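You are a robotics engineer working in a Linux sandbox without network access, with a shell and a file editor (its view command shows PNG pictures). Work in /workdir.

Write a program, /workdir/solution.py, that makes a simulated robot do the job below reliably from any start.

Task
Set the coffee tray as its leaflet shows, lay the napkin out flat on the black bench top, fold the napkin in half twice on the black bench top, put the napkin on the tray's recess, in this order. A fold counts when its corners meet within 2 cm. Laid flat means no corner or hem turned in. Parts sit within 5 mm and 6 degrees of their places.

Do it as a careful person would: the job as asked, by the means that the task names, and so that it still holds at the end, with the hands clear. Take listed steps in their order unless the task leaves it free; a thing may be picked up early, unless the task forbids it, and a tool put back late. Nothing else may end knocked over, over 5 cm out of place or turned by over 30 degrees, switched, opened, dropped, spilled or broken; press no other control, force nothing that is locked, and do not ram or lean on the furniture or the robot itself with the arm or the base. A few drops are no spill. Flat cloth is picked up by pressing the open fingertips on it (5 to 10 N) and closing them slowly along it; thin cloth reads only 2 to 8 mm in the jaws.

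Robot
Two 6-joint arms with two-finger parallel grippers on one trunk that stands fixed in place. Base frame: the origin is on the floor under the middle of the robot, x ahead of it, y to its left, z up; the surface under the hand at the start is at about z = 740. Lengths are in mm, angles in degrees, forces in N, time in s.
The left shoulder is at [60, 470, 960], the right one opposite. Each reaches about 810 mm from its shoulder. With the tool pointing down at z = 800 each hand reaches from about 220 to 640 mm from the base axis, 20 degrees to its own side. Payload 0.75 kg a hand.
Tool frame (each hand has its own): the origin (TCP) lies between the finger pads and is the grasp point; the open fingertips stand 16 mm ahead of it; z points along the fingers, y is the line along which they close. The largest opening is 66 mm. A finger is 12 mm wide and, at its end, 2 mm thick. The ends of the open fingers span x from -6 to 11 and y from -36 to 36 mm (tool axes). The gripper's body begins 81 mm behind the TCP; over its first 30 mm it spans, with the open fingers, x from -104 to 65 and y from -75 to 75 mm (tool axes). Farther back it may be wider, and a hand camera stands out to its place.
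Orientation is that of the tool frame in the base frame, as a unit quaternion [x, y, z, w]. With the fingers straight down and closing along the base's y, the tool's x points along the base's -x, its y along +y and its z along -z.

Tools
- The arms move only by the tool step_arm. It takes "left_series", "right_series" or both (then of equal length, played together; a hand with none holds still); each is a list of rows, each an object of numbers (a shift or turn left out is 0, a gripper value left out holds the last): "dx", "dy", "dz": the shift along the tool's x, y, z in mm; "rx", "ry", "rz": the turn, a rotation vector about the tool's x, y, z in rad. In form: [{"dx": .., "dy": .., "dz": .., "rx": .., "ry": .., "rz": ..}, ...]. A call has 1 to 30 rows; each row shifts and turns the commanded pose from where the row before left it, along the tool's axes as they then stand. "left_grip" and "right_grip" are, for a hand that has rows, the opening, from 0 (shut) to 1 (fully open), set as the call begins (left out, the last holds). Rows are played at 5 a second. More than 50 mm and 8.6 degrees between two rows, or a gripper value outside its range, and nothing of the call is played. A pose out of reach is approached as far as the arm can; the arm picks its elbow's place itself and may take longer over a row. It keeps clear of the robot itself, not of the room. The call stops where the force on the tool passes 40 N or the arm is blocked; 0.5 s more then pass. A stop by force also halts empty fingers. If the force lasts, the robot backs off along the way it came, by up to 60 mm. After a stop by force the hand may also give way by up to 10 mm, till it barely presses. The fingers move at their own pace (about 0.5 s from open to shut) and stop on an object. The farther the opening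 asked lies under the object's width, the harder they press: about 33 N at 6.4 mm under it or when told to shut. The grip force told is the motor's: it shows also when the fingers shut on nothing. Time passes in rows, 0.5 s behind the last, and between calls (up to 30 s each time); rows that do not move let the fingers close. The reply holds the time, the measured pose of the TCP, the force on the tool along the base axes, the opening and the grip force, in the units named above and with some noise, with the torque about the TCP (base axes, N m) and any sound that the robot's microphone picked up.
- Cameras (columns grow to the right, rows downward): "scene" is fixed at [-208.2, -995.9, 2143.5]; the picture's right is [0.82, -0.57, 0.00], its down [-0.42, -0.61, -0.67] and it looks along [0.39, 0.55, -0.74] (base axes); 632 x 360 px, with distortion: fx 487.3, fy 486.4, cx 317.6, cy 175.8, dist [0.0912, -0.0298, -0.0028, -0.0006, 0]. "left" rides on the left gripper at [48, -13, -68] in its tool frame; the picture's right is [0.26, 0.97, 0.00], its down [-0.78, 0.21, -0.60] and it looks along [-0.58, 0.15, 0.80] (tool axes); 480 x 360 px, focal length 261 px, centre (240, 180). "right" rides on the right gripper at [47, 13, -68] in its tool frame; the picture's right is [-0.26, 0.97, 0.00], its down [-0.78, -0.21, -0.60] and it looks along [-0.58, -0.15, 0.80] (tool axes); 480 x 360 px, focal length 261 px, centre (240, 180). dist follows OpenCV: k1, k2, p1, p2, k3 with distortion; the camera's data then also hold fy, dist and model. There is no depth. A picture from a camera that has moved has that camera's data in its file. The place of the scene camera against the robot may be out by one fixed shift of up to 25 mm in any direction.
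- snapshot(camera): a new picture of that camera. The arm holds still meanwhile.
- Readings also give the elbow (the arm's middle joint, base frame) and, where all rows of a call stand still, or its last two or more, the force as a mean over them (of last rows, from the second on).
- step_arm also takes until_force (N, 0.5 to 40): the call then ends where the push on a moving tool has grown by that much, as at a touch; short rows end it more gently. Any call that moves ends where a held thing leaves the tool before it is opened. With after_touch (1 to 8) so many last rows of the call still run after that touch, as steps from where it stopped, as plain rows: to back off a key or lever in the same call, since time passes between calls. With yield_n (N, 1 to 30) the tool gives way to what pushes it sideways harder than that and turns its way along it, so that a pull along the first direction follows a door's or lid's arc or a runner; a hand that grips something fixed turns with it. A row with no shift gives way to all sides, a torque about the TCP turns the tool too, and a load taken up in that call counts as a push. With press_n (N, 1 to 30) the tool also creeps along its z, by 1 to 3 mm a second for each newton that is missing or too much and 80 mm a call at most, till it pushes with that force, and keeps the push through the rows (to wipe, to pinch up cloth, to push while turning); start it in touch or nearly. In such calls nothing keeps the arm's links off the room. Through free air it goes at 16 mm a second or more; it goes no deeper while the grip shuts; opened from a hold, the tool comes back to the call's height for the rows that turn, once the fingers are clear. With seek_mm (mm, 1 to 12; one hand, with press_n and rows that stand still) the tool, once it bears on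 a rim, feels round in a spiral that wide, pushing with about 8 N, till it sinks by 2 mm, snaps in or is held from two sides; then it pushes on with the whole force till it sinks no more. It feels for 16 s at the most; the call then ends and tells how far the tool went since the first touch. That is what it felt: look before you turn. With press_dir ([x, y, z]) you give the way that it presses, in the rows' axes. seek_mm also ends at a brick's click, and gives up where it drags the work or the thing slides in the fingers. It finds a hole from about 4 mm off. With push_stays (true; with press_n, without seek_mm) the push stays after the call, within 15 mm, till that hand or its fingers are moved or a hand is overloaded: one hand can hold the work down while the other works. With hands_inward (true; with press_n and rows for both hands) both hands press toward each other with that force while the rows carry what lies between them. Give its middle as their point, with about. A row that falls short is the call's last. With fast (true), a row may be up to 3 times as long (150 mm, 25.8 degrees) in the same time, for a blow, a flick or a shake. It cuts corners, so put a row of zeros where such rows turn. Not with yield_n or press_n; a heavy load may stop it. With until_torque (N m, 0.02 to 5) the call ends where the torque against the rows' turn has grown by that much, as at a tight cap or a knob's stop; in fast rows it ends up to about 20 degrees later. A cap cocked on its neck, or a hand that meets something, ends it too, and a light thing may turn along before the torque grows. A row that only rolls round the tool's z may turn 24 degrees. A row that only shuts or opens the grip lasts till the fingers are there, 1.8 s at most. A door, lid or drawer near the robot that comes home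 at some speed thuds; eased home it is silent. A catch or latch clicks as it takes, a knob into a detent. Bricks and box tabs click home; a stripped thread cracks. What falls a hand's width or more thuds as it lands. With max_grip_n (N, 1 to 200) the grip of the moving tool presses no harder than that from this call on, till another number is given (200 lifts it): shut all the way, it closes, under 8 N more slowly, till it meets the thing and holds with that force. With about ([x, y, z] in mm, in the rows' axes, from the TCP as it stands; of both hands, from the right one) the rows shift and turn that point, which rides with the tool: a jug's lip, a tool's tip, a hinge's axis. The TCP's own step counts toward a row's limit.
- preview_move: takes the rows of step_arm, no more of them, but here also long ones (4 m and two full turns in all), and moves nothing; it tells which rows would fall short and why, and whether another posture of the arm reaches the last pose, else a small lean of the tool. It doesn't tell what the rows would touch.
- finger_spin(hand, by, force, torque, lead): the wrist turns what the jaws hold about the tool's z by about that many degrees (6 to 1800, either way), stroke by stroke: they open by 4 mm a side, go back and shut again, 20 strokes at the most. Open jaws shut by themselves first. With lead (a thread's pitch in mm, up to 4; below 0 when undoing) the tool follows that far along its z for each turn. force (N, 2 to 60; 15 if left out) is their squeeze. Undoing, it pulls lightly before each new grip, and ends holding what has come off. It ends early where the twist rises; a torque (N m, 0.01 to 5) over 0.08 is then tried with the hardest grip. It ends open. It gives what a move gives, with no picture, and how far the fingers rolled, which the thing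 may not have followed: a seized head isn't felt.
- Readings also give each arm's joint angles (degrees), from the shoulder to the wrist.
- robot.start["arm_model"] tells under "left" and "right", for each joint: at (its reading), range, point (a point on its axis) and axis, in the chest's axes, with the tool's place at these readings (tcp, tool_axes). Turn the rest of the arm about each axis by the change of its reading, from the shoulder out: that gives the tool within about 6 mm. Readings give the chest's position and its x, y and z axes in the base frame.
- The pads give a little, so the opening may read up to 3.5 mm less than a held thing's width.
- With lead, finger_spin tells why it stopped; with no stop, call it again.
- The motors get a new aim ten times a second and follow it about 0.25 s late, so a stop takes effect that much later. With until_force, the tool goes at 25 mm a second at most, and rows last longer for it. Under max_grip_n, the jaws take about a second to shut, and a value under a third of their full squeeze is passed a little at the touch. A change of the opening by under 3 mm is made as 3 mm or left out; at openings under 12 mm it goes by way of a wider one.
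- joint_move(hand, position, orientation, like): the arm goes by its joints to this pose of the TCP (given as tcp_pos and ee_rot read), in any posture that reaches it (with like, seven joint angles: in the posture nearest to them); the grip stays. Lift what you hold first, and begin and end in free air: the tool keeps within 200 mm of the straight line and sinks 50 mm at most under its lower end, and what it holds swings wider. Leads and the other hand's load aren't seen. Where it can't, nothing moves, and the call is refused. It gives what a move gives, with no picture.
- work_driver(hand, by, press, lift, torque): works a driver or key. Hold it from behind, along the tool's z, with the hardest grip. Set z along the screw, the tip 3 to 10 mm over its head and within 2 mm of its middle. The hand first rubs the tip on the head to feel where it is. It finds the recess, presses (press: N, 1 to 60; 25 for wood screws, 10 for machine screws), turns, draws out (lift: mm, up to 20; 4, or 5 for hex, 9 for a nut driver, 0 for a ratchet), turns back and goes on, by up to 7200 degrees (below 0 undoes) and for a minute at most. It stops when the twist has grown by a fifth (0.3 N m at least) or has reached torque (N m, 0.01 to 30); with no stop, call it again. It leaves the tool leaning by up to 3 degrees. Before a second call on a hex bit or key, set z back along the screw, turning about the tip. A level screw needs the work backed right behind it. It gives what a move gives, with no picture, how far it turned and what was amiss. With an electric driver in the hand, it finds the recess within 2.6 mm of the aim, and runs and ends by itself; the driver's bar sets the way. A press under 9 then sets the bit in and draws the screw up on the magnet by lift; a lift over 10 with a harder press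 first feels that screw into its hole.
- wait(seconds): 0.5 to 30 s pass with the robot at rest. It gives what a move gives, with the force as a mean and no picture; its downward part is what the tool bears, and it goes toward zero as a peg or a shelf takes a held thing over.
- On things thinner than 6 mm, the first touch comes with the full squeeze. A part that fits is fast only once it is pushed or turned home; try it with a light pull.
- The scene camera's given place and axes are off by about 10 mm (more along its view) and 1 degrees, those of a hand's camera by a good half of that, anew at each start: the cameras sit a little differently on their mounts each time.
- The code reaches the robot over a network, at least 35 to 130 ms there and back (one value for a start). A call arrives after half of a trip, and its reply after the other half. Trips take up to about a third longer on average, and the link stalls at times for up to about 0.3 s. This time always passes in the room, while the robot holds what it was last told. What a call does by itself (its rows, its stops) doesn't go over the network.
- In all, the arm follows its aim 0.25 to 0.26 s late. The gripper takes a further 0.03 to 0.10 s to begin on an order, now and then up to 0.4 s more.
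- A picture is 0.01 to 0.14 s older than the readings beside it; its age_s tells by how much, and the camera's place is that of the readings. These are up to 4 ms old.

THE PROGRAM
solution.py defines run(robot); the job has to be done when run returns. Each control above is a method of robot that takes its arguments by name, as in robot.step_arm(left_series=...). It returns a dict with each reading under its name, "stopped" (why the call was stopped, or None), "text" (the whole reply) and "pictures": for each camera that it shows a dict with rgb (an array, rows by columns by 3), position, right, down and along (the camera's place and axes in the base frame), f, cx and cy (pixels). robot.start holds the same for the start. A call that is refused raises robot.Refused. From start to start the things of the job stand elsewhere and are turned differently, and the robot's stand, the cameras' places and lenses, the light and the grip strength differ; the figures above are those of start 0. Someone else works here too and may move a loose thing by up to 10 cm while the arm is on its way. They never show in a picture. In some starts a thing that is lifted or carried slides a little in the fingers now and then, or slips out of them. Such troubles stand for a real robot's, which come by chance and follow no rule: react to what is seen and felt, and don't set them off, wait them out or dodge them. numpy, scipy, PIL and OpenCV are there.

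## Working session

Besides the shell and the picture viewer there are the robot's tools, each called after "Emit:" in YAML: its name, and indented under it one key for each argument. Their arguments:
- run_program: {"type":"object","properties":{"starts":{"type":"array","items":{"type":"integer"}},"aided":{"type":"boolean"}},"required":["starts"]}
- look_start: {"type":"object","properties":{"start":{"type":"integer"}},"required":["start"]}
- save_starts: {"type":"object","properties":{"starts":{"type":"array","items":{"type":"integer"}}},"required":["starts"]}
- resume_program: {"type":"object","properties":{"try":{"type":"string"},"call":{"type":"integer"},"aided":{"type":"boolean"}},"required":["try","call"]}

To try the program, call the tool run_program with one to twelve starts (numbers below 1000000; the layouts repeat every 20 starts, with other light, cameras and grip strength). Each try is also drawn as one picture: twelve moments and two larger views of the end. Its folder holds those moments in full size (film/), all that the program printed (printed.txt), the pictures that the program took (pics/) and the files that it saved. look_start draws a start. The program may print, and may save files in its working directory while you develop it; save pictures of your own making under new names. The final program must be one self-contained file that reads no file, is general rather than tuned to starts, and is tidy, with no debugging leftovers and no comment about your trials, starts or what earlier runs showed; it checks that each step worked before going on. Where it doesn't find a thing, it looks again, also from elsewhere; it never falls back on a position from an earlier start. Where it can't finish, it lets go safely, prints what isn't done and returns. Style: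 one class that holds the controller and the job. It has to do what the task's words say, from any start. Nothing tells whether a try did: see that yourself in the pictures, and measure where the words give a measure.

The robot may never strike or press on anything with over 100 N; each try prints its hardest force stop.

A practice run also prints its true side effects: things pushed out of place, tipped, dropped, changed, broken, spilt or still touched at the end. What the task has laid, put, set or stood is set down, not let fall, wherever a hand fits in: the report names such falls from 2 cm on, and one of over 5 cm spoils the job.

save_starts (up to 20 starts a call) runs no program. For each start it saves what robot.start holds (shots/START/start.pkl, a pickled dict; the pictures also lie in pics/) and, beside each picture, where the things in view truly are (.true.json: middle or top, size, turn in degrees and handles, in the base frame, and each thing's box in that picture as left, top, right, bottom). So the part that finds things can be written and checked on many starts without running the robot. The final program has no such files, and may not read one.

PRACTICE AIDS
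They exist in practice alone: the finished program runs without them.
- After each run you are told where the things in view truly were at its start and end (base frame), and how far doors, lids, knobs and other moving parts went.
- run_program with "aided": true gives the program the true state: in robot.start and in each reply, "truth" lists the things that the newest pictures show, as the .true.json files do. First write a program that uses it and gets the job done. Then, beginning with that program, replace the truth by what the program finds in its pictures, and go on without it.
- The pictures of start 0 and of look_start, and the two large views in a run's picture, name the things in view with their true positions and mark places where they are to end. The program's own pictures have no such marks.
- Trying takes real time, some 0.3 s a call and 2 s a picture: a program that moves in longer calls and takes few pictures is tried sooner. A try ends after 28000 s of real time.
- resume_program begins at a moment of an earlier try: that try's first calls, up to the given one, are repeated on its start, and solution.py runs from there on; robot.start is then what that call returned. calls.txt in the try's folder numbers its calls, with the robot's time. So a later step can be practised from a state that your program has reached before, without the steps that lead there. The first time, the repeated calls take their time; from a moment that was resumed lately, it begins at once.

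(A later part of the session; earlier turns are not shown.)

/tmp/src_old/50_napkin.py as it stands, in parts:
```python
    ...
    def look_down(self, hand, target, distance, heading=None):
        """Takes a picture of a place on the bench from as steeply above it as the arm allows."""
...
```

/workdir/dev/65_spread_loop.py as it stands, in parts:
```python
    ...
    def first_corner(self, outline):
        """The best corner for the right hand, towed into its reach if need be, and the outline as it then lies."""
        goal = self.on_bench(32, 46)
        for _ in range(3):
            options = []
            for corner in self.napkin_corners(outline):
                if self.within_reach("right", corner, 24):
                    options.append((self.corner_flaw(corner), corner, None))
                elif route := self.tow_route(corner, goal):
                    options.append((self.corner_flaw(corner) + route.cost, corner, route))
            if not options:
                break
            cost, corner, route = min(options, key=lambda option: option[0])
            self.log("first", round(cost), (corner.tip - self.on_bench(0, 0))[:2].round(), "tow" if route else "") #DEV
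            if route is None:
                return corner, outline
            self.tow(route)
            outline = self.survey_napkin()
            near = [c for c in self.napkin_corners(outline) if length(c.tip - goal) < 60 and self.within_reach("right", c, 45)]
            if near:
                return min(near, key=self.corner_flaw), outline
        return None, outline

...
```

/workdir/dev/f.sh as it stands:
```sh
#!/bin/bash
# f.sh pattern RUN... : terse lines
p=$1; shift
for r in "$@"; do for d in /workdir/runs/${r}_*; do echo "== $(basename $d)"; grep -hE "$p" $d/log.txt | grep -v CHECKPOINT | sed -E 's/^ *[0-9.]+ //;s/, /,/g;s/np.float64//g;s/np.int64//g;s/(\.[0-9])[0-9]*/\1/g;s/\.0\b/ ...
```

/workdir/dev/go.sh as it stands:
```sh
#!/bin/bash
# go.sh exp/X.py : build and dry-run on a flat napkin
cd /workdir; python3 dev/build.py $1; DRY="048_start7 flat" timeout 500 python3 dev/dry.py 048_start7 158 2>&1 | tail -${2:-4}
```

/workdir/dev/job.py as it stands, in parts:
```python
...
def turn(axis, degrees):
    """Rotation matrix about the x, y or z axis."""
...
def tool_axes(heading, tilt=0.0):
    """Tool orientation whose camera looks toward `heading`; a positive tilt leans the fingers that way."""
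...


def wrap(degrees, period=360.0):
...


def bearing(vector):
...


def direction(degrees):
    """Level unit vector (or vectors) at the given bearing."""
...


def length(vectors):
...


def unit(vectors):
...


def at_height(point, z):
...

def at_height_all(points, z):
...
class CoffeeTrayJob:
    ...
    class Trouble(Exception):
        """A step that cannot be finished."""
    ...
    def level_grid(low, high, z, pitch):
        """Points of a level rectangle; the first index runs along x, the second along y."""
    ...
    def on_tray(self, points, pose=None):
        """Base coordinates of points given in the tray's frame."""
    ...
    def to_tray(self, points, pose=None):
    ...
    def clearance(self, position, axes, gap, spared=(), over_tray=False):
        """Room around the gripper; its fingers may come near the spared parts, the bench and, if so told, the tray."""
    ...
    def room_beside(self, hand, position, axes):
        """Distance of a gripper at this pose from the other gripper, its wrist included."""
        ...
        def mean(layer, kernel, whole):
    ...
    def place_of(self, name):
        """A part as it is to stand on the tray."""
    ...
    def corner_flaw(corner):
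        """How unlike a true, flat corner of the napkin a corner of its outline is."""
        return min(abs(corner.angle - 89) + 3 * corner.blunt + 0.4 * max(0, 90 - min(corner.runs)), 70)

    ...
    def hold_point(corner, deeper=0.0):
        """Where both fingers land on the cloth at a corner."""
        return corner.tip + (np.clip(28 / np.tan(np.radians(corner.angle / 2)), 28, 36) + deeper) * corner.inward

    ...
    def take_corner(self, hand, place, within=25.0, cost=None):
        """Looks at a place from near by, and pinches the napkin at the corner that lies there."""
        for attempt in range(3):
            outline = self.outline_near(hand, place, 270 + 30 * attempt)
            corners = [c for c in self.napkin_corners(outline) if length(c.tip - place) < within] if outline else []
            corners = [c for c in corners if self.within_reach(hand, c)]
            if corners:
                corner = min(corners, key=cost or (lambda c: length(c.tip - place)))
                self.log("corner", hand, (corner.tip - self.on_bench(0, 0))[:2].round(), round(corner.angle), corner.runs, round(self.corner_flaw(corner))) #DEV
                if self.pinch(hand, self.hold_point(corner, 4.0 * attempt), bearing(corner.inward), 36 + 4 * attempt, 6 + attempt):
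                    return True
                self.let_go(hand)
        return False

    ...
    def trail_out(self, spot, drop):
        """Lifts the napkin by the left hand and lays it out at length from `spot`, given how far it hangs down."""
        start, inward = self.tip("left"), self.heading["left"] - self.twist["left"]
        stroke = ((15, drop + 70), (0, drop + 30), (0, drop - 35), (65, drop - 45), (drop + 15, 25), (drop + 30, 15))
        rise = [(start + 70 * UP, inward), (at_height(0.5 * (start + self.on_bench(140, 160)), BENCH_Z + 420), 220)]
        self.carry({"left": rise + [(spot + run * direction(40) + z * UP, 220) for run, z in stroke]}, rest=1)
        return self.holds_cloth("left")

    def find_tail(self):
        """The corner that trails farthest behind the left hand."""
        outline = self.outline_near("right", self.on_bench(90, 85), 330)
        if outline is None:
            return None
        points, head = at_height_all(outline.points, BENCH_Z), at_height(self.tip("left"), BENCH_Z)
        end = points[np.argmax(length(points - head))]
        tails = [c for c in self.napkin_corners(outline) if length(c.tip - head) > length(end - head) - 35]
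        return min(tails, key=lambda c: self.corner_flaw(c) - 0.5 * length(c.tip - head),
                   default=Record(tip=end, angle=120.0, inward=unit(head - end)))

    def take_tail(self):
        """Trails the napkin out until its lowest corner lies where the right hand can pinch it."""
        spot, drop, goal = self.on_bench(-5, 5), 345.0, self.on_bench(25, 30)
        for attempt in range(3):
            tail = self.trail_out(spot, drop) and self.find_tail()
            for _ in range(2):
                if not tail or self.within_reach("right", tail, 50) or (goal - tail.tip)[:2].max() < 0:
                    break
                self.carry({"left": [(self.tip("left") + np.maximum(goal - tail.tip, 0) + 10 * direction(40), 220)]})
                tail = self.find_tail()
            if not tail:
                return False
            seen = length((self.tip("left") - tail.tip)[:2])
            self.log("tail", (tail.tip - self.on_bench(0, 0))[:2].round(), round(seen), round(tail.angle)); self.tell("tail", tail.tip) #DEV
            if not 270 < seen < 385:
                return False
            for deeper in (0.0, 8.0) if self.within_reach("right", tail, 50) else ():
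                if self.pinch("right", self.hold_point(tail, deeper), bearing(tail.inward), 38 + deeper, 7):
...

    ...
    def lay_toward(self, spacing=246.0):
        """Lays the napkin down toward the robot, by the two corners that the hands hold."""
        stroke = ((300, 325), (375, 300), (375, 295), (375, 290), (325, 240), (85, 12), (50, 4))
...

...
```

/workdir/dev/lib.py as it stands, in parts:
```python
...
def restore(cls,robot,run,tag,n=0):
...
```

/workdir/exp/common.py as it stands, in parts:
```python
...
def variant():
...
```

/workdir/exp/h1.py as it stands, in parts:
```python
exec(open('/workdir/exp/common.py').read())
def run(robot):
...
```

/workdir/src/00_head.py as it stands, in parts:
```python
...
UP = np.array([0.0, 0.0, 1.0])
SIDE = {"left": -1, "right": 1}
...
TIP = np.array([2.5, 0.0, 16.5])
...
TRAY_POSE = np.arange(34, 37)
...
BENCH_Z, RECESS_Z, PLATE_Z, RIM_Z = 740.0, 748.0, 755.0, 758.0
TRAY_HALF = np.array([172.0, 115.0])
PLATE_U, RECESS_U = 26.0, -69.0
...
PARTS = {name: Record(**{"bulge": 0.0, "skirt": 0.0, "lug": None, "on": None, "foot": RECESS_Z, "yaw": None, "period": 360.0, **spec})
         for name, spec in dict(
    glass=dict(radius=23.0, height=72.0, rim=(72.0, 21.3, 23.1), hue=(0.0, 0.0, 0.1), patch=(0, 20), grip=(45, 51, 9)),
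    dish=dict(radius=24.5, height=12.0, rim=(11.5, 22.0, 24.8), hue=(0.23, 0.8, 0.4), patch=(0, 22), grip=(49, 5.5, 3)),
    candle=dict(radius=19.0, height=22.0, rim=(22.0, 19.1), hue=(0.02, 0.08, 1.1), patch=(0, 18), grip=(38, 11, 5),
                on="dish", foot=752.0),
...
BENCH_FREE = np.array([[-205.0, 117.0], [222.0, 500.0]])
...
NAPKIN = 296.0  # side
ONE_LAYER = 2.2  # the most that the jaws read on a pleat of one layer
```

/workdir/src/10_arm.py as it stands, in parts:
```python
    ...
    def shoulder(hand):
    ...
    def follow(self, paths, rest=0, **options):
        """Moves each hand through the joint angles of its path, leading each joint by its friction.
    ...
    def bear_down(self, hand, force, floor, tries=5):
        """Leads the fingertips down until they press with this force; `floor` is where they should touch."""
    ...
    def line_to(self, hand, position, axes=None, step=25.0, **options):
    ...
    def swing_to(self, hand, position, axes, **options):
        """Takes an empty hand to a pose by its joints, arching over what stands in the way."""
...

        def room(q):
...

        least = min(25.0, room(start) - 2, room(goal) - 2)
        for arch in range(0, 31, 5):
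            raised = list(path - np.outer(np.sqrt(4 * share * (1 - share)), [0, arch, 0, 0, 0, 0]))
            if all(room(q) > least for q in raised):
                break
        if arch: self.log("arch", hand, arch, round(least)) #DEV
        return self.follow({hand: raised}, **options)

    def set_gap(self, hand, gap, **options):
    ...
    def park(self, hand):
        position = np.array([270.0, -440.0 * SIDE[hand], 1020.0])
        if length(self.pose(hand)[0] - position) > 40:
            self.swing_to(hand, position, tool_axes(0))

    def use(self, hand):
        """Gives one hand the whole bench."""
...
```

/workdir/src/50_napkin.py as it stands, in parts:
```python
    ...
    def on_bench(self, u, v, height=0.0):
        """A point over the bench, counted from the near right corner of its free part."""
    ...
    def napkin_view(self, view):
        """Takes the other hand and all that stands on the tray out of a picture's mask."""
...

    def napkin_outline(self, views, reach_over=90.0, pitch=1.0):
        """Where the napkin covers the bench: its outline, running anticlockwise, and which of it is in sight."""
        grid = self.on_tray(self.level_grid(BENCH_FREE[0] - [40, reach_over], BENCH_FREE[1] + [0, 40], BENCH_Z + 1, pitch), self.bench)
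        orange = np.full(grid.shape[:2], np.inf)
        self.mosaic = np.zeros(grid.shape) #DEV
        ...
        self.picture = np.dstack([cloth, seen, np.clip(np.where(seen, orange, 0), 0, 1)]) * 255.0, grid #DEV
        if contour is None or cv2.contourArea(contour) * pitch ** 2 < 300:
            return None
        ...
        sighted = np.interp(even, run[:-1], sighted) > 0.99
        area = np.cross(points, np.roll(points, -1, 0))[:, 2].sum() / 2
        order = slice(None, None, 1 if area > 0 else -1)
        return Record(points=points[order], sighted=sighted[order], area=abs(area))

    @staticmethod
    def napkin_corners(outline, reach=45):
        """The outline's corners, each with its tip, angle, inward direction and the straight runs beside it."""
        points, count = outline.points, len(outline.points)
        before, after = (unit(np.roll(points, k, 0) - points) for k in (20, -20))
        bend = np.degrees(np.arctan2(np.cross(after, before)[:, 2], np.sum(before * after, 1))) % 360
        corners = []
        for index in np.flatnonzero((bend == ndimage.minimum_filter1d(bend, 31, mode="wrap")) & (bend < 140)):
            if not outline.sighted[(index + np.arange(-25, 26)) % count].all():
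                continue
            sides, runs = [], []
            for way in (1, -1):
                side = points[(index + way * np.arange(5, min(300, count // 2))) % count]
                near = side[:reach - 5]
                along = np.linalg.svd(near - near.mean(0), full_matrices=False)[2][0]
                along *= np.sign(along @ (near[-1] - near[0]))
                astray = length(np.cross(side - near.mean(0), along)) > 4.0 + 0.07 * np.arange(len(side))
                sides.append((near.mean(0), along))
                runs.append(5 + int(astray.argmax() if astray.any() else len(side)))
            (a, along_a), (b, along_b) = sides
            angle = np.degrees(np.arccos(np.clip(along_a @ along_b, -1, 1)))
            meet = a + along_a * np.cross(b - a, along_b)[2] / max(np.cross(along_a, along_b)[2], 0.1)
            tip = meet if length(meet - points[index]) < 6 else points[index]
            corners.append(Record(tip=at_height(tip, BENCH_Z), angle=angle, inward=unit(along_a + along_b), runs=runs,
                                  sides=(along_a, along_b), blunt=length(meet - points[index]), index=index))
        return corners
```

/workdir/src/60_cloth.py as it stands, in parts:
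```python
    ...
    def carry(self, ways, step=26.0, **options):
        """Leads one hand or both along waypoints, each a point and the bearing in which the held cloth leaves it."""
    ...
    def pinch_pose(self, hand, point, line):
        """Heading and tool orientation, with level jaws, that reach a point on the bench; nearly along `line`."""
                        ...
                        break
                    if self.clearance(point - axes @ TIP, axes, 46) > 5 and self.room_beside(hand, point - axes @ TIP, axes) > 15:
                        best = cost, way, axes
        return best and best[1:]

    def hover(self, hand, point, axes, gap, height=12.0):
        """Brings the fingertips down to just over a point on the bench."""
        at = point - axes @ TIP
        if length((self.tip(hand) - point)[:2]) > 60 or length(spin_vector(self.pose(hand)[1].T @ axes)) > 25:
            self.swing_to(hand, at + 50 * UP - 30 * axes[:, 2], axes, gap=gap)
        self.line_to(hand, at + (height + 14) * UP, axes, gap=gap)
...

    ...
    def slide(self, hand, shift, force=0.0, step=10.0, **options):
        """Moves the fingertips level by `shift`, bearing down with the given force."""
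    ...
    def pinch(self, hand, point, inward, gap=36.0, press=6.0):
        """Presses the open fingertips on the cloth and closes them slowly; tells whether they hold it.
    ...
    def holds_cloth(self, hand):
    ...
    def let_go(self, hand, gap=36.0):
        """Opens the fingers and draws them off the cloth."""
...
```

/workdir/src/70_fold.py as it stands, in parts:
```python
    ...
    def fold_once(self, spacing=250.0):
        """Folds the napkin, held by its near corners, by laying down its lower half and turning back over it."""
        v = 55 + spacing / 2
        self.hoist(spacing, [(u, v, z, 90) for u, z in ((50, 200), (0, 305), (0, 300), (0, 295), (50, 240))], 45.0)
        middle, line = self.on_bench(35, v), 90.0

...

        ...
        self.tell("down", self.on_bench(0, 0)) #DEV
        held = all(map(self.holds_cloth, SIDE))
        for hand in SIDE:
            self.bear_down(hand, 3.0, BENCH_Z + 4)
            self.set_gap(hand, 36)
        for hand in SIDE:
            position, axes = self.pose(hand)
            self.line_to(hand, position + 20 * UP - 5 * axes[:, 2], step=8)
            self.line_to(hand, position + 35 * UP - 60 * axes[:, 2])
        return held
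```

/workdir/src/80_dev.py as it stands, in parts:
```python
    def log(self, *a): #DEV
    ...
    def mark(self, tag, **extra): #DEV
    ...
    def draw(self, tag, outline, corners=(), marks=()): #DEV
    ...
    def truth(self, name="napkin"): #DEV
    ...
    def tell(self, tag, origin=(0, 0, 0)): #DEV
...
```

```bash
cd /workdir && cp -r src dev/src_ctx10 && python3 - <<'E'
import re
def sub(f,a,b,n=1):
    s=open(f).read(); assert s.count(a)>=1,(f,a); open(f,'w').write(s.replace(a,b) if n==0 else s.replace(a,b,n))
# swing_to: best arch
sub('src/10_arm.py','''        least = min(25.0, room(start) - 2, room(goal) - 2)
        for arch in range(0, 31, 5):
            raised = list(path - np.outer(np.sqrt(4 * share * (1 - share)), [0, arch, 0, 0, 0, 0]))
            if all(room(q) > least for q in raised):
                break
        if arch: self.log("arch", hand, arch, round(least)) #DEV
        return self.follow({hand: raised}, **options)
''','''        least = min(25.0, room(start) - 2, room(goal) - 2)
        arches = [list(path - np.outer(np.sqrt(4 * share * (1 - share)), [0, arch, 0, 0, 0, 0])) for arch in range(0, 31, 5)]
        clear = next((arch for arch in arches if all(room(q) > least for q in arch)), None)
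        if not clear: self.log("NO ARCH", hand, [round(min(map(room, arch))) for arch in arches], round(least)) #DEV
        return self.follow({hand: clear or max(arches, key=lambda arch: min(map(room, arch)))}, **options)
''')
sub('src/10_arm.py','''        if length(self.pose(hand)[0] - position) > 40:
            self.swing_to(hand, position, tool_axes(0))
''','''        for _ in range(3):
            if length(self.pose(hand)[0] - position) < 40 or self.swing_to(hand, position, tool_axes(0)):
                return
            self.line_to(hand, self.pose(hand)[0] + [0, -70 * SIDE[hand], 20])
''')
sub('src/00_head.py','ONE_LAYER = 2.2  # the most that the jaws read on a pleat of one layer\n','')
sub('src/60_cloth.py','''                    if self.clearance(point - axes @ TIP, axes, 46) > 5 and self.room_beside(hand, point - axes @ TIP, axes) > 15:
''','''                    at = point - axes @ TIP
                    if self.clearance(at, axes, 46, (), point[2] > BENCH_Z + 3) > 5 and self.room_beside(hand, at, axes) > 15:
''')
open('src/60_cloth.py','a').write('''
    def ease_off(self, hands, gap=36.0):
        """Lets go on the bench: the fingertips press as they open, which spreads their pleat again."""
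        for hand in hands:
            self.bear_down(hand, 3.0, BENCH_Z + 4)
            self.set_gap(hand, gap)
        for hand in hands:
            position, axes = self.pose(hand)
            self.line_to(hand, position + 20 * UP - 5 * axes[:, 2], step=8)
            self.line_to(hand, position + 35 * UP - 60 * axes[:, 2])

    def put_down(self):
        """Sets down what either hand still holds of the napkin, and takes the right hand out of the way."""
        if self.gap["left"] > 20 > self.gap["right"]:
            self.park("left")
        if self.gap["right"] < 20:
            self.let_go("right")
        self.park("right")
        if self.gap["left"] < 20:
            if self.tip("left")[2] > BENCH_Z + 25 and self.holds_cloth("left"):
                u, v, _ = self.tip("left") - self.on_bench(0, 0)
                place = self.on_bench(np.clip(u + 30, 120, 300), np.clip(v, 120, 300), 14)
                self.carry({"left": [(place, self.heading["left"] - self.twist["left"])]})
            self.let_go("left")

    def drag(self, point, shift, skim=0.0, hand="left"):
        """Draws the napkin along by the shut fingertips, which first skim up to `point` over it."""
        way = unit(shift)
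        poses = [self.pinch_pose(hand, place, bearing(way)) for place in (point - skim * way, point + shift)]
        if None in poses:
            return False
        self.heading[hand], axes = max(poses, key=lambda pose: pose[1][2, 2])
        self.hover(hand, point - skim * way, axes, 0, 4.0 if skim else 12.0)
        self.line_to(hand, point + 3 * UP - axes @ TIP, axes, step=10, rest=1)
        self.bear_down(hand, 4.0, point[2] + 2)
        self.slide(hand, shift, 4.0, rest=1)
        self.line_to(hand, self.pose(hand)[0] + 45 * UP)
        return True

    def shift_napkin(self, outline, shift, hand="left", floor=BENCH_Z):
        """Draws the napkin along by the edge that leads, in line with its middle so that it does not turn."""
        offsets = outline.points - outline.middle
        edge = outline.points[np.argmax(unit(offsets) @ unit(shift))]
        return self.drag(at_height(edge, floor) - 22 * unit(shift), shift, hand=hand)
''')
sub('src/50_napkin.py','''        area = np.cross(points, np.roll(points, -1, 0))[:, 2].sum() / 2
        order = slice(None, None, 1 if area > 0 else -1)
        return Record(points=points[order], sighted=sighted[order], area=abs(area))
''','''        slices = np.cross(points, np.roll(points, -1, 0))[:, 2] / 2
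        middle = at_height(slices @ (points + np.roll(points, -1, 0)) / (3 * slices.sum()), floor)
        order = slice(None, None, 1 if slices.sum() > 0 else -1)
        return Record(points=at_height_all(points[order], floor), sighted=sighted[order], middle=middle,
                      share=abs(slices.sum()) / NAPKIN ** 2)
''')
sub('src/50_napkin.py','''    def napkin_outline(self, views, reach_over=90.0, pitch=1.0):
        """Where the napkin covers the bench: its outline, running anticlockwise, and which of it is in sight."""
        grid = self.on_tray(self.level_grid(BENCH_FREE[0] - [40, reach_over], BENCH_FREE[1] + [0, 40], BENCH_Z + 1, pitch), self.bench)
''','''    def napkin_outline(self, views, reach_over=90.0, floor=BENCH_Z):
        """The napkin's outline, running anticlockwise; which of it is in sight; its middle; the share of it that shows."""
        grid = self.on_tray(self.level_grid(BENCH_FREE[0] - [40, reach_over], BENCH_FREE[1] + [0, 40], floor + 2, 1.0), self.bench)
''')
sub('src/50_napkin.py','cv2.contourArea(contour) * pitch ** 2 < 300','cv2.contourArea(contour) < 300')
open('src/50_napkin.py','a').write('''
    @staticmethod
    def frame_of(outline):
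        """The least rectangle around an outline.

        It has a middle, axes (away from the robot, and to the left), sizes along these, and corners from the near right
        one anticlockwise; `tips` are the outline's outermost points toward those corners.
        """
        axes = direction(wrap(cv2.minAreaRect(outline.points[:, :2].astype(np.float32))[2], 90) + np.array([0.0, 90.0]))
        local, signs = (outline.points - outline.middle) @ axes.T, np.array([[-1, -1], [1, -1], [1, 1], [-1, 1]])
        middle, size = outline.middle + 0.5 * (local.min(0) + local.max(0)) @ axes, np.ptp(local, axis=0)
        return Record(middle=middle, axes=axes, size=size, corners=middle + 0.5 * signs * size @ axes,
                      tips=outline.points[(local @ signs.T).argmax(0)], outward=unit(signs @ axes))

    def survey_napkin(self):
        """The napkin's outline, seen from high above by the left hand."""
        middle, ways = (self.on_bench(215, 190), (-50, 25)) if self.gap["right"] > 20 else (self.on_bench(270, 240), (-20, 40))
        ways = sorted(ways, key=lambda way: abs(wrap(way - self.heading.get("left", 0))))
        for shift, reach_over in (([0, 0, 0], 90.0), ([-60, -90, 0], 240.0), ([30, 90, 0], 240.0)):
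            views = [self.napkin_view(self.look_down("left", middle + shift, 470, way)) for way in ways]
            outline = self.napkin_outline(views, reach_over)
            self.draw("survey", outline, self.napkin_corners(outline) if outline else []); self.tell("survey %.2f" % (outline.share if outline else 0), self.on_bench(0, 0)) #DEV
            if outline and outline.share > 0.06:
                return outline
        raise self.Trouble("the napkin is not to be seen")

    def outline_near(self, hand, place, distance=270.0):
        """The part of the napkin's outline that a hand sees from near a place."""
        target = place - 20 * unit(at_height(place - self.shoulder(hand), 0))
        outline = self.napkin_outline([self.napkin_view(self.look_down(hand, target, distance))])
        self.draw("near" + hand[0], outline, self.napkin_corners(outline) if outline else [], [place]); self.tell("near", self.on_bench(0, 0)) #DEV
        return outline

    def folded_outline(self, hand, place, distance):
        """The whole outline of the folded napkin, from two close pictures or, if it lies elsewhere, from more."""
        self.use(hand)
        for _ in range(3):
            outward = bearing(place - self.shoulder(hand))
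            views = [self.napkin_view(self.look_down(hand, place, distance, outward + aside)) for aside in (-35, 35)]
            outline = self.napkin_outline(views, 240.0, place[2])
            self.draw("folded", outline); self.tell("folded", self.on_bench(0, 0)) #DEV
            if outline and outline.sighted.mean() > 0.93 and length(outline.middle - place) < 70:
                return outline
            place, distance = (outline.middle if outline else place), distance + 50
        self.use("left")
        return self.survey_napkin()
''')
E
cat > src/65_spread.py <<'E'

    # ---------------------------------------------------------------- taking hold of the napkin

    @staticmethod
    def corner_flaw(corner):
        """How unlike a true, flat corner of the napkin a corner of its outline is."""
        return min(abs(corner.angle - 89) + 3 * corner.blunt + 0.4 * max(0, 90 - min(corner.runs)), 70)

    @staticmethod
    def hold_point(corner, deeper=0.0):
        """Where both fingers land on the cloth at a corner."""
        return corner.tip + (np.clip(28 / np.tan(np.radians(corner.angle / 2)), 28, 36) + deeper) * corner.inward

    def within_reach(self, hand, corner, askew=90.0):
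        pose = self.pinch_pose(hand, self.hold_point(corner), bearing(corner.inward))
        return pose is not None and abs(wrap(pose[0] - bearing(corner.inward), 180)) <= askew

    def corner_near(self, outline, spot):
        return min(self.napkin_corners(outline), key=lambda c: length(c.tip - spot) + self.corner_flaw(c), default=None)

    def take_corner(self, hand, place):
        """Looks at a place from near by, and pinches the napkin at the corner that lies there."""
        for attempt in range(3):
            outline = self.outline_near(hand, place, 270 + 30 * attempt)
            corners = [c for c in self.napkin_corners(outline) if length(c.tip - place) < 25] if outline else []
            corners = [c for c in corners if self.within_reach(hand, c)]
            if corners:
                corner = min(corners, key=lambda c: length(c.tip - place))
                self.log("corner", hand, (corner.tip - self.on_bench(0, 0))[:2].round(), round(corner.angle), corner.runs, round(self.corner_flaw(corner))) #DEV
                if self.pinch(hand, self.hold_point(corner, 4.0 * attempt), bearing(corner.inward), 36 + 4 * attempt, 6 + attempt):
                    return True
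                self.let_go(hand)
        return False

    def present(self, outline):
        """Shifts the napkin until the right hand can pinch its near right corner; gives the outline then, or None."""
        for _ in range(4):
            corner = self.corner_near(outline, self.on_bench(0, 20))
            if corner is None:
                return None
            nearest = self.to_tray(outline.points, self.bench)[:, 0].min() - BENCH_FREE[0, 0]
            if nearest > -8 and self.within_reach("right", corner, 40):
                return outline
            shift = self.on_bench(15, 25) - corner.tip
            shift[0] = max(shift[0], 5 - nearest)
            self.log("present", shift.round()) #DEV
            if not self.shift_napkin(outline, shift):
                return None
            outline = self.survey_napkin()
        return None

    def take_two_corners(self, outline, toward):
        """Pinches the near right corner with the right hand, and with the left the corner that lies that way from it."""
        first = self.corner_near(outline, self.on_bench(0, 20))
        second = self.corner_near(outline, first.tip + NAPKIN * direction(toward))
        if not 150 < length(second.tip - first.tip) < NAPKIN + 25:
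            return False
        self.use("right")
        return self.take_corner("right", first.tip) and self.take_corner("left", second.tip)

    def take_hem(self, outline):
        """Pinches a hem a little beside a corner with the left hand, so that the napkin will hang askew."""
        holds = [(200.0, outline.middle, -45.0)]
        for corner, k in itertools.product(self.napkin_corners(outline), (0, 1)):
            beside = np.clip(corner.runs[k] - 15, 55, 130)
            inward = np.cross(UP, corner.sides[k]) * (1 - 2 * k)
            edge = outline.points[(corner.index + (1 - 2 * k) * int(beside)) % len(outline.points)]
            holds.append((self.corner_flaw(corner) + max(100 - beside, 0) * 0.7, edge + 15 * inward, bearing(inward)))
        holds = [hold for hold in sorted(holds, key=lambda hold: hold[0]) if self.pinch_pose("left", *hold[1:])]
        for cost, point, inward in holds[:3]:
            self.log("hem", round(cost), (point - self.on_bench(0, 0))[:2].round()); self.tell("from", point) #DEV
            if self.pinch("left", point, inward):
                return True
            self.let_go("left")
        return False

    def trail_out(self, spot, drop):
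        """Lifts the napkin by the left hand and lays it out at length from `spot`, given how far it hangs down."""
        start, inward = self.tip("left"), self.heading["left"] - self.twist["left"]
        stroke = ((15, drop + 70), (0, drop + 30), (0, drop - 35), (65, drop - 45), (drop + 15, 25), (drop + 30, 15))
        rise = [(start + 70 * UP, inward), (at_height(0.5 * (start + self.on_bench(140, 160)), BENCH_Z + 420), 220)]
        self.carry({"left": rise + [(spot + run * direction(40) + z * UP, 220) for run, z in stroke]}, rest=1)
        return self.holds_cloth("left")

    def find_tail(self):
        """The corner that trails farthest behind the left hand."""
        outline = self.outline_near("right", self.on_bench(90, 85), 330)
        if outline is None:
            return None
        head = at_height(self.tip("left"), BENCH_Z)
        end = outline.points[np.argmax(length(outline.points - head))]
        tails = [c for c in self.napkin_corners(outline) if length(c.tip - head) > length(end - head) - 35]
        return min(tails, key=lambda c: self.corner_flaw(c) - 0.5 * length(c.tip - head),
                   default=Record(tip=end, angle=120.0, inward=unit(head - end)))

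    def take_tail(self):
        """Trails the napkin out until its lowest corner lies where the right hand can pinch it."""
        spot, drop, goal = self.on_bench(-5, 5), 345.0, self.on_bench(25, 30)
        for attempt in range(3):
            tail = self.trail_out(spot, drop) and self.find_tail()
            for _ in range(2):
                if not tail or self.within_reach("right", tail, 50) or (goal - tail.tip)[:2].max() < 0:
                    break
                self.carry({"left": [(self.tip("left") + np.maximum(goal - tail.tip, 0) + 10 * direction(40), 220)]})
                tail = self.find_tail()
            if not tail:
                return False
            seen = length((self.tip("left") - tail.tip)[:2])
            self.log("tail", (tail.tip - self.on_bench(0, 0))[:2].round(), round(seen), round(tail.angle)); self.tell("tail", tail.tip) #DEV
            if not 270 < seen < 395:
                return False
            for deeper in (0.0, 8.0) if self.within_reach("right", tail, 50) else ():
                if self.pinch("right", self.hold_point(tail, deeper), bearing(tail.inward), 38 + deeper, 7):
                    return True
                self.let_go("right")
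            self.park("right")
            spot, drop = spot + 0.6 * np.cross(direction(40), goal - tail.tip)[2] * direction(130), seen
        return False

    # ---------------------------------------------------------------- laying the napkin flat

    def hoist(self, spacing, stroke, splay):
        """Lifts the napkin with both hands and leads them abreast through a stroke of distances and heights.

        The cloth leaves each hand at the angle `splay` from the line between them, toward the far side.
        """
        left, right = self.tip("left"), self.tip("right")
        marks = [(u, 55 + spacing / 2, z, 90.0) for u, z in stroke]
        first = np.r_[(0.5 * (left + right) - self.on_bench(0, 0))[:2], marks[0][2], 90 + wrap(bearing(left - right) - 90)]
        marks[:1] = np.linspace(first, marks[0], 2 + int(abs(first[3] - 90) / 25))
        self.carry({hand: [(self.on_bench(u, v, z) - side * spacing / 2 * direction(line), line + 90 - side * (90 + splay))
                           for u, v, z, line in marks] for hand, side in SIDE.items()}, rest=1)
        return all(map(self.holds_cloth, SIDE))

    def hem_spacing(self):
        """How far apart the hands may go with the corners that they hold."""
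        return min(246.0, length(self.tip("left") - self.tip("right")) + 50)

    def lay_toward(self, spacing):
        """Lays the napkin down toward the robot, by the two corners that the hands hold."""
        self.log("LAY toward", round(spacing), self.gap) #DEV
        return self.hoist(spacing, ((300, 325), (375, 300), (375, 295), (375, 290), (325, 240), (85, 12), (50, 4)), 45.0)

    def lay_away(self):
        """Lays the napkin down away from the robot and lets go, so that its free hem comes to lie nearest."""
        spacing = self.hem_spacing()
        self.log("LAY away", round(spacing), self.gap) #DEV
        if self.hoist(spacing, ((60, 325), (0, 305), (0, 300), (0, 295), (50, 240), (165, 125), (210, 85)), -35.0):
            self.let_go("right")
            self.carry({"left": [(self.on_bench(280, 55 + spacing, 6), 235)]})
            self.let_go("left")

    def open_out(self, outline):
        """From any state: hangs the napkin by a hem, takes its lowest corner, then the next one, and lays it away."""
        if not (self.take_hem(outline) and self.take_tail()
                and self.lay_toward(np.clip(length(self.tip("left") - self.tip("right")) - 15, 240, 290))):
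            return
        self.let_go("left")
        held = at_height(self.tip("right"), BENCH_Z)
        corners = [c for c in self.napkin_corners(self.survey_napkin()) if 120 < length(c.tip - held) < 310 and self.corner_flaw(c) < 45]
        if corners and self.take_corner("left", min(corners, key=lambda c: bearing(c.tip - held)).tip):
            self.lay_away()

    def faults(self, outline):
        """For each corner from the near right one anticlockwise, and the hem after it: above 1 where it is not flat."""
        tips, corners = self.frame_of(outline).tips, []
        hems = length(np.roll(tips, -1, 0) - tips)
        local = outline.points[:, None] - tips
        along = unit(np.roll(tips, -1, 0) - tips)
        inside, share = np.cross(along, local)[..., 2], np.sum(along * local, -1) / hems
        sags = np.where((inside < 70) & (share > 0.25) & (share < 0.75), inside, 0).max(0)
        for tip in tips:
            corner = self.corner_near(outline, tip)
            corners.append(max(abs(corner.angle - 89) / 14, corner.blunt / 6) if corner and length(corner.tip - tip) < 15 else 3.0)
        self.log("faults %.2f" % outline.share, np.round(corners, 1), hems.round(), sags.round(), length(tips[:2] - tips[2:]).round()) #DEV
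        return np.array(corners), np.maximum((NAPKIN - hems) / 16, sags / 9)

    def smooth_out(self, outline):
        """Draws the napkin's corners outward one by one; gives its outline, and whether it lies flat."""
        drawn, best, idle = np.zeros(4), 0.0, 0
        while True:
            corners, hems = self.faults(outline)
            edges = self.to_tray(outline.points, self.bench)[:, :2].min(0) - BENCH_FREE[0]
            if max(*corners, *hems) < 1 and outline.share > 0.94 and edges.min() > -3:
                return outline, True
            best, idle = (outline.share, 0) if outline.share > best + 0.01 else (best, idle + 1)
            if idle > (3 if best > 0.92 else 1):
                return outline, False
            frame = self.frame_of(outline)
            ends = self.to_tray(frame.tips + 20 * frame.outward, self.bench)[:, :2] - BENCH_FREE[0]
            cramped = (ends.min(1) < 2) | (ends[:, 1] > 375)
            short = (np.sqrt(2) * NAPKIN - length(frame.tips - np.roll(frame.tips, 2, 0))) / 15
            need = np.minimum(corners, 3) + 0.5 * (hems + np.roll(hems, 1)) + short
            k = int(np.argmax(need - 1.5 * drawn))
            k = next((j % 4 for j in (k, k + 2, k + 1, k + 3) if not cramped[j % 4]), k)
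            drawn[k] += 1
            self.log("DRAG", k, need.round(1), cramped * 1) #DEV
            self.drag(frame.tips[k] - 18 * frame.outward[k], 26 * frame.outward[k], 30.0)
            outline = self.survey_napkin()

    def lay_flat(self):
        """Works the napkin until it lies flat, and gives its outline.

        Corners that have hung free lie clean, so the napkin is laid away from the robot and back by turns.
        """
        lays, fresh = 0, True
        for attempt in range(24):
            self.put_down()
            outline = self.survey_napkin()
            self.mark("c%d" % self.robot.n, lays=lays, fresh=fresh) #DEV
            if outline.share > (0.9 if fresh else 0.8):
                outline, flat = self.smooth_out(outline)
                if flat:
                    return outline
            ready = outline.share > 0.55 and lays < 5 and self.present(outline)
            if not ready:
                self.open_out(self.survey_napkin() if outline.share > 0.55 else outline)
                lays, fresh = 0, True
                continue
            lays += 1
            flaws = [self.corner_flaw(self.corner_near(ready, tip)) for tip in self.frame_of(ready).tips]
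            self.log("flaws", np.round(flaws), lays, fresh) #DEV
            if fresh and max(flaws[0], flaws[3]) < 50:
                if self.take_two_corners(ready, 90) and self.lay_toward(self.hem_spacing()):
                    self.ease_off(SIDE)
                fresh = False
            elif self.take_two_corners(ready, 90 if flaws[3] < flaws[1] + 20 else 0):
                self.lay_away()
                fresh = True
            else:
                lays += 1
        raise self.Trouble("the napkin could not be laid flat")
E
python3 - <<'E'
s=open('/workdir/src/70_fold.py').read()
s=s.replace('''        self.hoist(spacing, [(u, v, z, 90) for u, z in ((50, 200), (0, 305), (0, 300), (0, 295), (50, 240))], 45.0)
''','''        if not self.hoist(spacing, ((50, 200), (0, 305), (0, 300), (0, 295), (50, 240)), 45.0):
            return False
''')
i=s.index('        held = all(map')
s=s[:i]+'''        held = all(map(self.holds_cloth, SIDE))
        self.ease_off(SIDE)
        return held

    def folded_to(self, outline, size):
        """Whether an outline is a clean rectangle of this size."""
        frame = self.frame_of(outline)
        missing = length(frame.corners - frame.tips)
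        self.log("SHAPE", frame.size.round(), missing.round(), "fill %.3f" % (outline.share * NAPKIN ** 2 / frame.size.prod()), "turn", round(bearing(frame.axes[0])), "true", self.corner_gaps()) #DEV
        return bool(np.all(np.abs(frame.size - size) < 14) and missing.max() < 22)

    def fold_again(self, outline):
        """Folds the strip in half: lifted by its middle line, its halves hang side by side and are laid down together."""
        frame = self.frame_of(outline)
        point, way = frame.middle - 10 * frame.axes[0], bearing(frame.axes[0])
        if not self.pinch("left", point, way, 44, 10):
            return False
        stroke = ((330, 190), (250, 124), (80, 15), (50, 8))
        self.carry({"left": [(point + 120 * UP, way), (point + 190 * UP, way), (self.on_bench(120, *stroke[0]), 0)]}, rest=2)
        self.carry({"left": [(self.on_bench(120, v, z), 0) for v, z in stroke[1:]]}, rest=2)
        held = self.holds_cloth("left")
        self.let_go("left")
        return held

    def fold_twice(self, outline):
        """Folds the flat napkin twice; gives its outline then, or None where a fold has gone amiss."""
        outline = self.present(outline)
        if not (outline and self.take_two_corners(outline, 90) and self.fold_once()):
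            return None
        self.put_down()
        self.mark("f1_%d" % self.robot.n) #DEV
        outline = self.folded_outline("left", self.on_bench(110, 180), 350)
        if not (self.folded_to(outline, (NAPKIN / 2, NAPKIN)) and self.fold_again(outline)):
            return None
        self.mark("f2_%d" % self.robot.n) #DEV
        outline = self.folded_outline("left", self.on_bench(125, 120), 270)
        return outline if self.folded_to(outline, NAPKIN / 2) else None

    # ---------------------------------------------------------------- the napkin's way to the tray

    def lift_to_recess(self, hand, outline):
        """Takes the folded napkin by the crease that faces the tray, and draws it over the rim into the recess."""
        frame = self.frame_of(outline)
        back, crease, left = frame.axes[1], bearing(frame.axes[0]), direction(90 + self.estimate[TRAY_POSE][2])
        point = frame.middle - (frame.size[1] / 2 - 20) * back
        goal = self.on_tray([RECESS_U, -36.0, RECESS_Z])
        if not self.pinch(hand, point, crease, 40, 10):
            self.let_go(hand)
            return
        way = bearing(left) - 90
        self.carry({hand: [(point + 30 * UP - 10 * back, crease), (point + 50 * UP - 35 * back, crease),
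                           (goal + 70 * left + 42 * UP, way)]}, rest=1)
        self.carry({hand: [(goal + 15 * left + 20 * UP, way), (goal + 10 * UP, way)]}, step=14, rest=2)
        self.let_go(hand)

    def put_in_recess(self, outline):
        """Brings the folded napkin to the middle of the recess; tells whether it lies there, still folded."""
        middle = self.on_tray([RECESS_U, 0.0, RECESS_Z])
        hand = "left" if length((middle - self.shoulder("left"))[:2]) < 670 else "right"
        for attempt in range(5):
            self.use(hand)
            off = self.to_tray(outline.middle)[:2] - [RECESS_U, 0.0]
            self.log("OFF", off.round()) #DEV
            if length(off) < 14 + 2 * attempt:
                return True
            if off[1] > TRAY_HALF[1] - 30:
                self.lift_to_recess(hand, outline)
            else:
                self.shift_napkin(outline, at_height(middle - outline.middle, 0), hand, RECESS_Z)
            outline = self.folded_outline(hand, middle, 280)
            if not self.folded_to(outline, NAPKIN / 2):
                return False
        return False

    def do_napkin(self):
        """Lays the napkin flat, folds it and puts it on the tray, beginning anew where a step goes amiss."""
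        for attempt in range(5):
            self.done = [step for step in self.done if step in PARTS]
            outline = self.lay_flat()
            self.done.append("flat")
            self.mark("flat%d" % self.robot.n) #DEV
            outline = self.fold_twice(outline)
            if outline:
                self.done.append("folded")
                if self.put_in_recess(outline):
                    self.done.append("placed")
                    return
        raise self.Trouble("the napkin's folds did not come out")
'''
open('/workdir/src/70_fold.py','w').write(s)
open('/workdir/src/80_dev.py','a').write('''    def corner_gaps(self): #DEV
        t = self.truth() #DEV
        if t: C = np.array(t["own_corners"]); return sorted(round(length(a - b)) for a, b in itertools.combinations(C, 2)) #DEV
''')
E
cat > exp/g1.py <<'E'
exec(open('/workdir/exp/common.py').read())
def run(robot):
    V=variant(); robot=Rec(robot); J,e=restore(CoffeeTrayJob,robot,V[0],V[1],int(V[2])); J.log('VARIANT',V)
    J.parts={n:J.place_of(n) for n in PARTS}
    J.put_down(); o,flat=J.smooth_out(J.survey_napkin()); J.log('FLAT',flat); J.mark('flat')
    o=J.fold_twice(o)
    if o: J.log('RESULT',J.put_in_recess(o))
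E
printf '075_start11 c9 243\n075_start7 c9 209\n075_start5 c9 236\n075_start2 c9 160\n' > dev/queue.txt; bash dev/go.sh exp/g1.py 8; grep -E "TRUTH survey" runs/075_start{11,7,5,2}/log.txt | tail -3 | cut -c1-150
```

```text
dry ok: calls 103 rows 848 cpu 1
runs/075_start2/log.txt: 219.7 #108 TRUTH survey 0.21 [[420, 171, 749], [288, -27, 741], [361, 16, 741], [320, 198, 741]] 0.29 775.0
runs/075_start2/log.txt: 264.8 #129 TRUTH survey 0.68 [[552, 272, 745], [499, 19, 740], [348, -49, 742], [287, 190, 749]] 0.7 771.0
runs/075_start2/log.txt: 323.8 #160 TRUTH survey 0.93 [[565, 284, 742], [564, -5, 759], [284, -16, 749], [281, 266, 743]] 0.93 759.0
```

```bash
cd /workdir && cat dev/queue.txt; cat /tmp/dry/log.txt | grep -E "faults|SHAPE|OFF|FLAT|RESULT|DRAG" | head
```

```text
075_start11 c9 243
075_start7 c9 209
075_start5 c9 236
075_start2 c9 160
 325.6 #247 faults 0.88 [0.4 3.  0.4 0.2] [307. 232. 267. 301.] [ 0. 19.  7.  9.] [390. 389.]
 325.6 #247 DRAG 2 [2.8 7.  5.2 3.6] [1 1 0 1]
 325.6 #262 faults 0.87 [0.3 3.  0.4 0.4] [306. 231. 264. 302.] [ 0. 20.  9.  9.] [387. 389.]
 325.6 #262 DRAG 2 [2.9 7.  5.5 3.8] [1 1 0 1]
 325.6 #277 faults 0.87 [0.3 3.  0.4 0.3] [309. 231. 263. 302.] [ 0. 19.  8. 10.] [388. 388.]
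 325.6 #277 FLAT False
```

Emit:
resume_program:
  try: "075_start11"
  call: 243
  aided: true

```text
start 11: the program ran to its end; ended at 581 s after 57 calls; force stops 0; side effects: ct napkin is still touched; picture: runs/077_start11/film.png
truly, at the start (base frame, mm): small water glass middle [676.0, -197.0, 776.0], turned -16.0 degrees; brass candle dish middle [748.0, -299.0, 746.0], turned 82.0 degrees; mini pumpkin middle [646.0, -283.0, 763.0], turned 15.0 degrees; red sugar pot middle [425.0, -241.0, 759.0], turned -103.0 degrees; little cream jug middle [337.0, -238.0, 766.0], turned -3.0 degrees; little saucer middle [387.0, -320.0, 748.0], turned -90.0 degrees; green coffee cup middle [307.0, -320.0, 765.0], turned -90.0 degrees; wooden sugar lid middle [466.0, -327.0, 753.0], turned -95.0 degrees; night light candle middle [532.0, -295.0, 751.0], turned 102.0 degrees; napkin middle [461.0, 221.0, 756.0], its own corners [[462.0, 345.0, 745.0], [453.0, 248.0, 741.0], [408.0, 118.0, 741.0], [457.0, 208.0, 758.0]], 23% lying open; black bench top top [545.0, 33.0, 740.0], turned 90.0 degrees; tray's recess top [391.0, -72.0, 748.0], turned -90.0 degrees; oak coffee tray middle [460.0, -72.0, 749.0], turned -90.0 degrees; raffia spool middle [395.0, -435.0, 754.0], turned -90.0 degrees; stem tape middle [475.0, -435.0, 749.0], turned -90.0 degrees; pin frog middle [315.0, -435.0, 750.0], turned -90.0 degrees
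truly, at the end (base frame, mm): small water glass middle [676.0, -197.0, 776.0], turned -16.0 degrees; brass candle dish middle [748.0, -299.0, 746.0], turned 82.0 degrees; mini pumpkin middle [646.0, -283.0, 763.0], turned 15.0 degrees; red sugar pot middle [425.0, -241.0, 759.0], turned -103.0 degrees; little cream jug middle [337.0, -238.0, 766.0], turned -3.0 degrees; little saucer middle [387.0, -320.0, 748.0], turned -90.0 degrees; green coffee cup middle [307.0, -320.0, 765.0], turned -90.0 degrees; wooden sugar lid middle [466.0, -327.0, 753.0], turned -95.0 degrees; night light candle middle [532.0, -295.0, 751.0], turned 102.0 degrees; napkin middle [393.0, 204.0, 742.0], its own corners [[249.0, 346.0, 741.0], [256.0, 77.0, 757.0], [528.0, 50.0, 741.0], [543.0, 345.0, 748.0]], 92% lying open; black bench top top [545.0, 33.0, 740.0], turned 90.0 degrees; tray's recess top [391.0, -72.0, 748.0], turned -90.0 degrees; oak coffee tray middle [460.0, -72.0, 749.0], turned -90.0 degrees
truly, parts that move: brown box right front ear turns from 90 (shut) to 0 (open) degrees: -0 at the start, -0 to -0 on the way, -0 at the end; brown box inner wall turns from 90 (shut) to 0 (open) degrees: -0 at the start, -0 to -0 on the way, -0 at the end
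```

```bash
cd /workdir && bash dev/f.sh "faults|DRAG|FLAT|TRUTH|STOP|ARCH" 077; python3 dev/m.py 5 0.8 077 survey
```

```text
== 077_start11
#247 TRUTH survey 0.9 [[9,322,1],[13,32,4],[288,19,1],[290,311,10]] 0.9 757
#247 faults 0.9 [1.7 0.7 0.5 1.5] [274. 289. 282. 287.] [0. 0. 5. 0.] [392. 408.]
#247 DRAG 0 [4.4 2.3 2.9 2.9] [0 0 0 1]
#260 TRUTH survey 0.9 [[-3,308,1],[-11,15,1],[281,11,2],[284,302,10]] 0.9 750
#260 faults 0.9 [3.  0.6 0.5 0.7] [284. 289. 289. 290.] [0. 2. 0. 0.] [405. 409.]
#260 DRAG 2 [4.5 1.8 1.8 1.7] [1 1 0 1]
#271 TRUTH survey 0.9 [[7,319,1],[3,28,1],[295,23,1],[299,317,8]] 0.9 748
#271 faults 0.9 [0.7 0.6 0.5 0.6] [291. 294. 292. 290.] [0. 1. 1. 0.] [416. 410.]
#271 FLAT True
#274 TRUTH near [[7,319,1],[3,28,1],[295,23,1],[299,317,8]] 0.9 748
#286 TRUTH near [[-1,310,1],[-7,32,1],[283,14,1],[292,309,8]] 0.9 751
#296 TRUTH near [[-9,302,1],[-2,33,17],[269,6,1],[284,301,8]] 0.9 757
#298 TRUTH near [[-9,302,1],[-2,33,17],[269,6,1],[284,301,8]] 0.9 757
#300 TRUTH near [[-9,302,1],[-2,33,17],[269,6,1],[284,301,8]] 0.9 757
```

View /tmp/m.png

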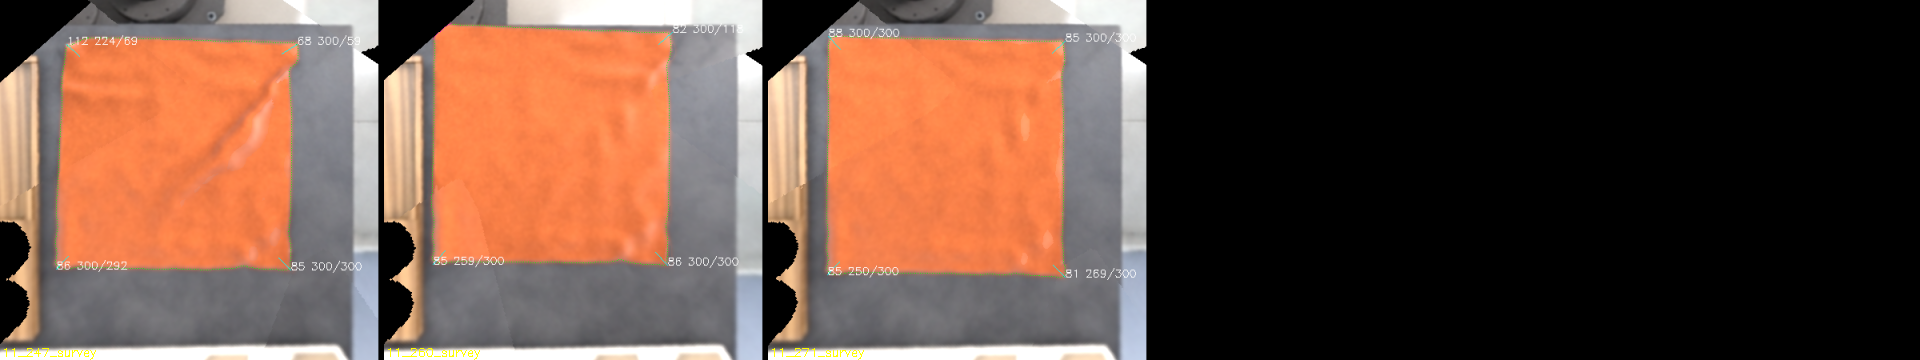

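```bash
cd /workdir && sed -i 's|s/(\\.\[0-9\])\[0-9\]\*/\\1/g;|s/([1-9][0-9]*\\.[0-9])[0-9]*/\\1/g;s/(\\b0\\.[0-9][0-9])[0-9]*/\\1/g;|' dev/f.sh; bash dev/f.sh "." 077 | tail -16; python3 dev/m.py 5 0.8 077 near
```

```text
#260 faults 0.98 [3.  0.6 0.5 0.7] [284. 289. 289. 290.] [0. 2. 0. 0.] [405. 409.]
#260 DRAG 2 [4.5 1.8 1.8 1.7] [1 1 0 1]
#271 TRUTH survey 0.99 [[7,319,1],[3,28,1],[295,23,1],[299,317,8]] 0.98 748
#271 faults 0.99 [0.7 0.6 0.5 0.6] [291. 294. 292. 290.] [0. 1. 1. 0.] [416. 410.]
#271 FLAT True
#274 TRUTH near [[7,319,1],[3,28,1],[295,23,1],[299,317,8]] 0.98 748
#274 corner right [ 6. 28.] 91 [150,270] 8
#280 press right 35.7 [-0.09 -0.95  2.6] [-0.5,1.3,9.9] 42 42 6
#282 firm right 0 [ 0.74 -0.3   2.4] [-5.9,-11.6,10.2] 42 42 6
#286 TRUTH near [[-1,310,1],[-7,32,1],[283,14,1],[292,309,8]] 0.95 751
#286 corner right [-2. 32.] 92 [185,300] 5
#292 press right 40.1 [ 1 -1.4  2.3] [3.9,12.7,10.8] 40 40 6
#294 firm right 2 [ 1.1 -1.9   2.3] [3.9,10.9,10.7] 40 40 6
#296 TRUTH near [[-9,302,1],[-2,33,17],[269,6,1],[284,301,8]] 0.92 757
#298 TRUTH near [[-9,302,1],[-2,33,17],[269,6,1],[284,301,8]] 0.92 757
#300 TRUTH near [[-9,302,1],[-2,33,17],[269,6,1],[284,301,8]] 0.92 757
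```

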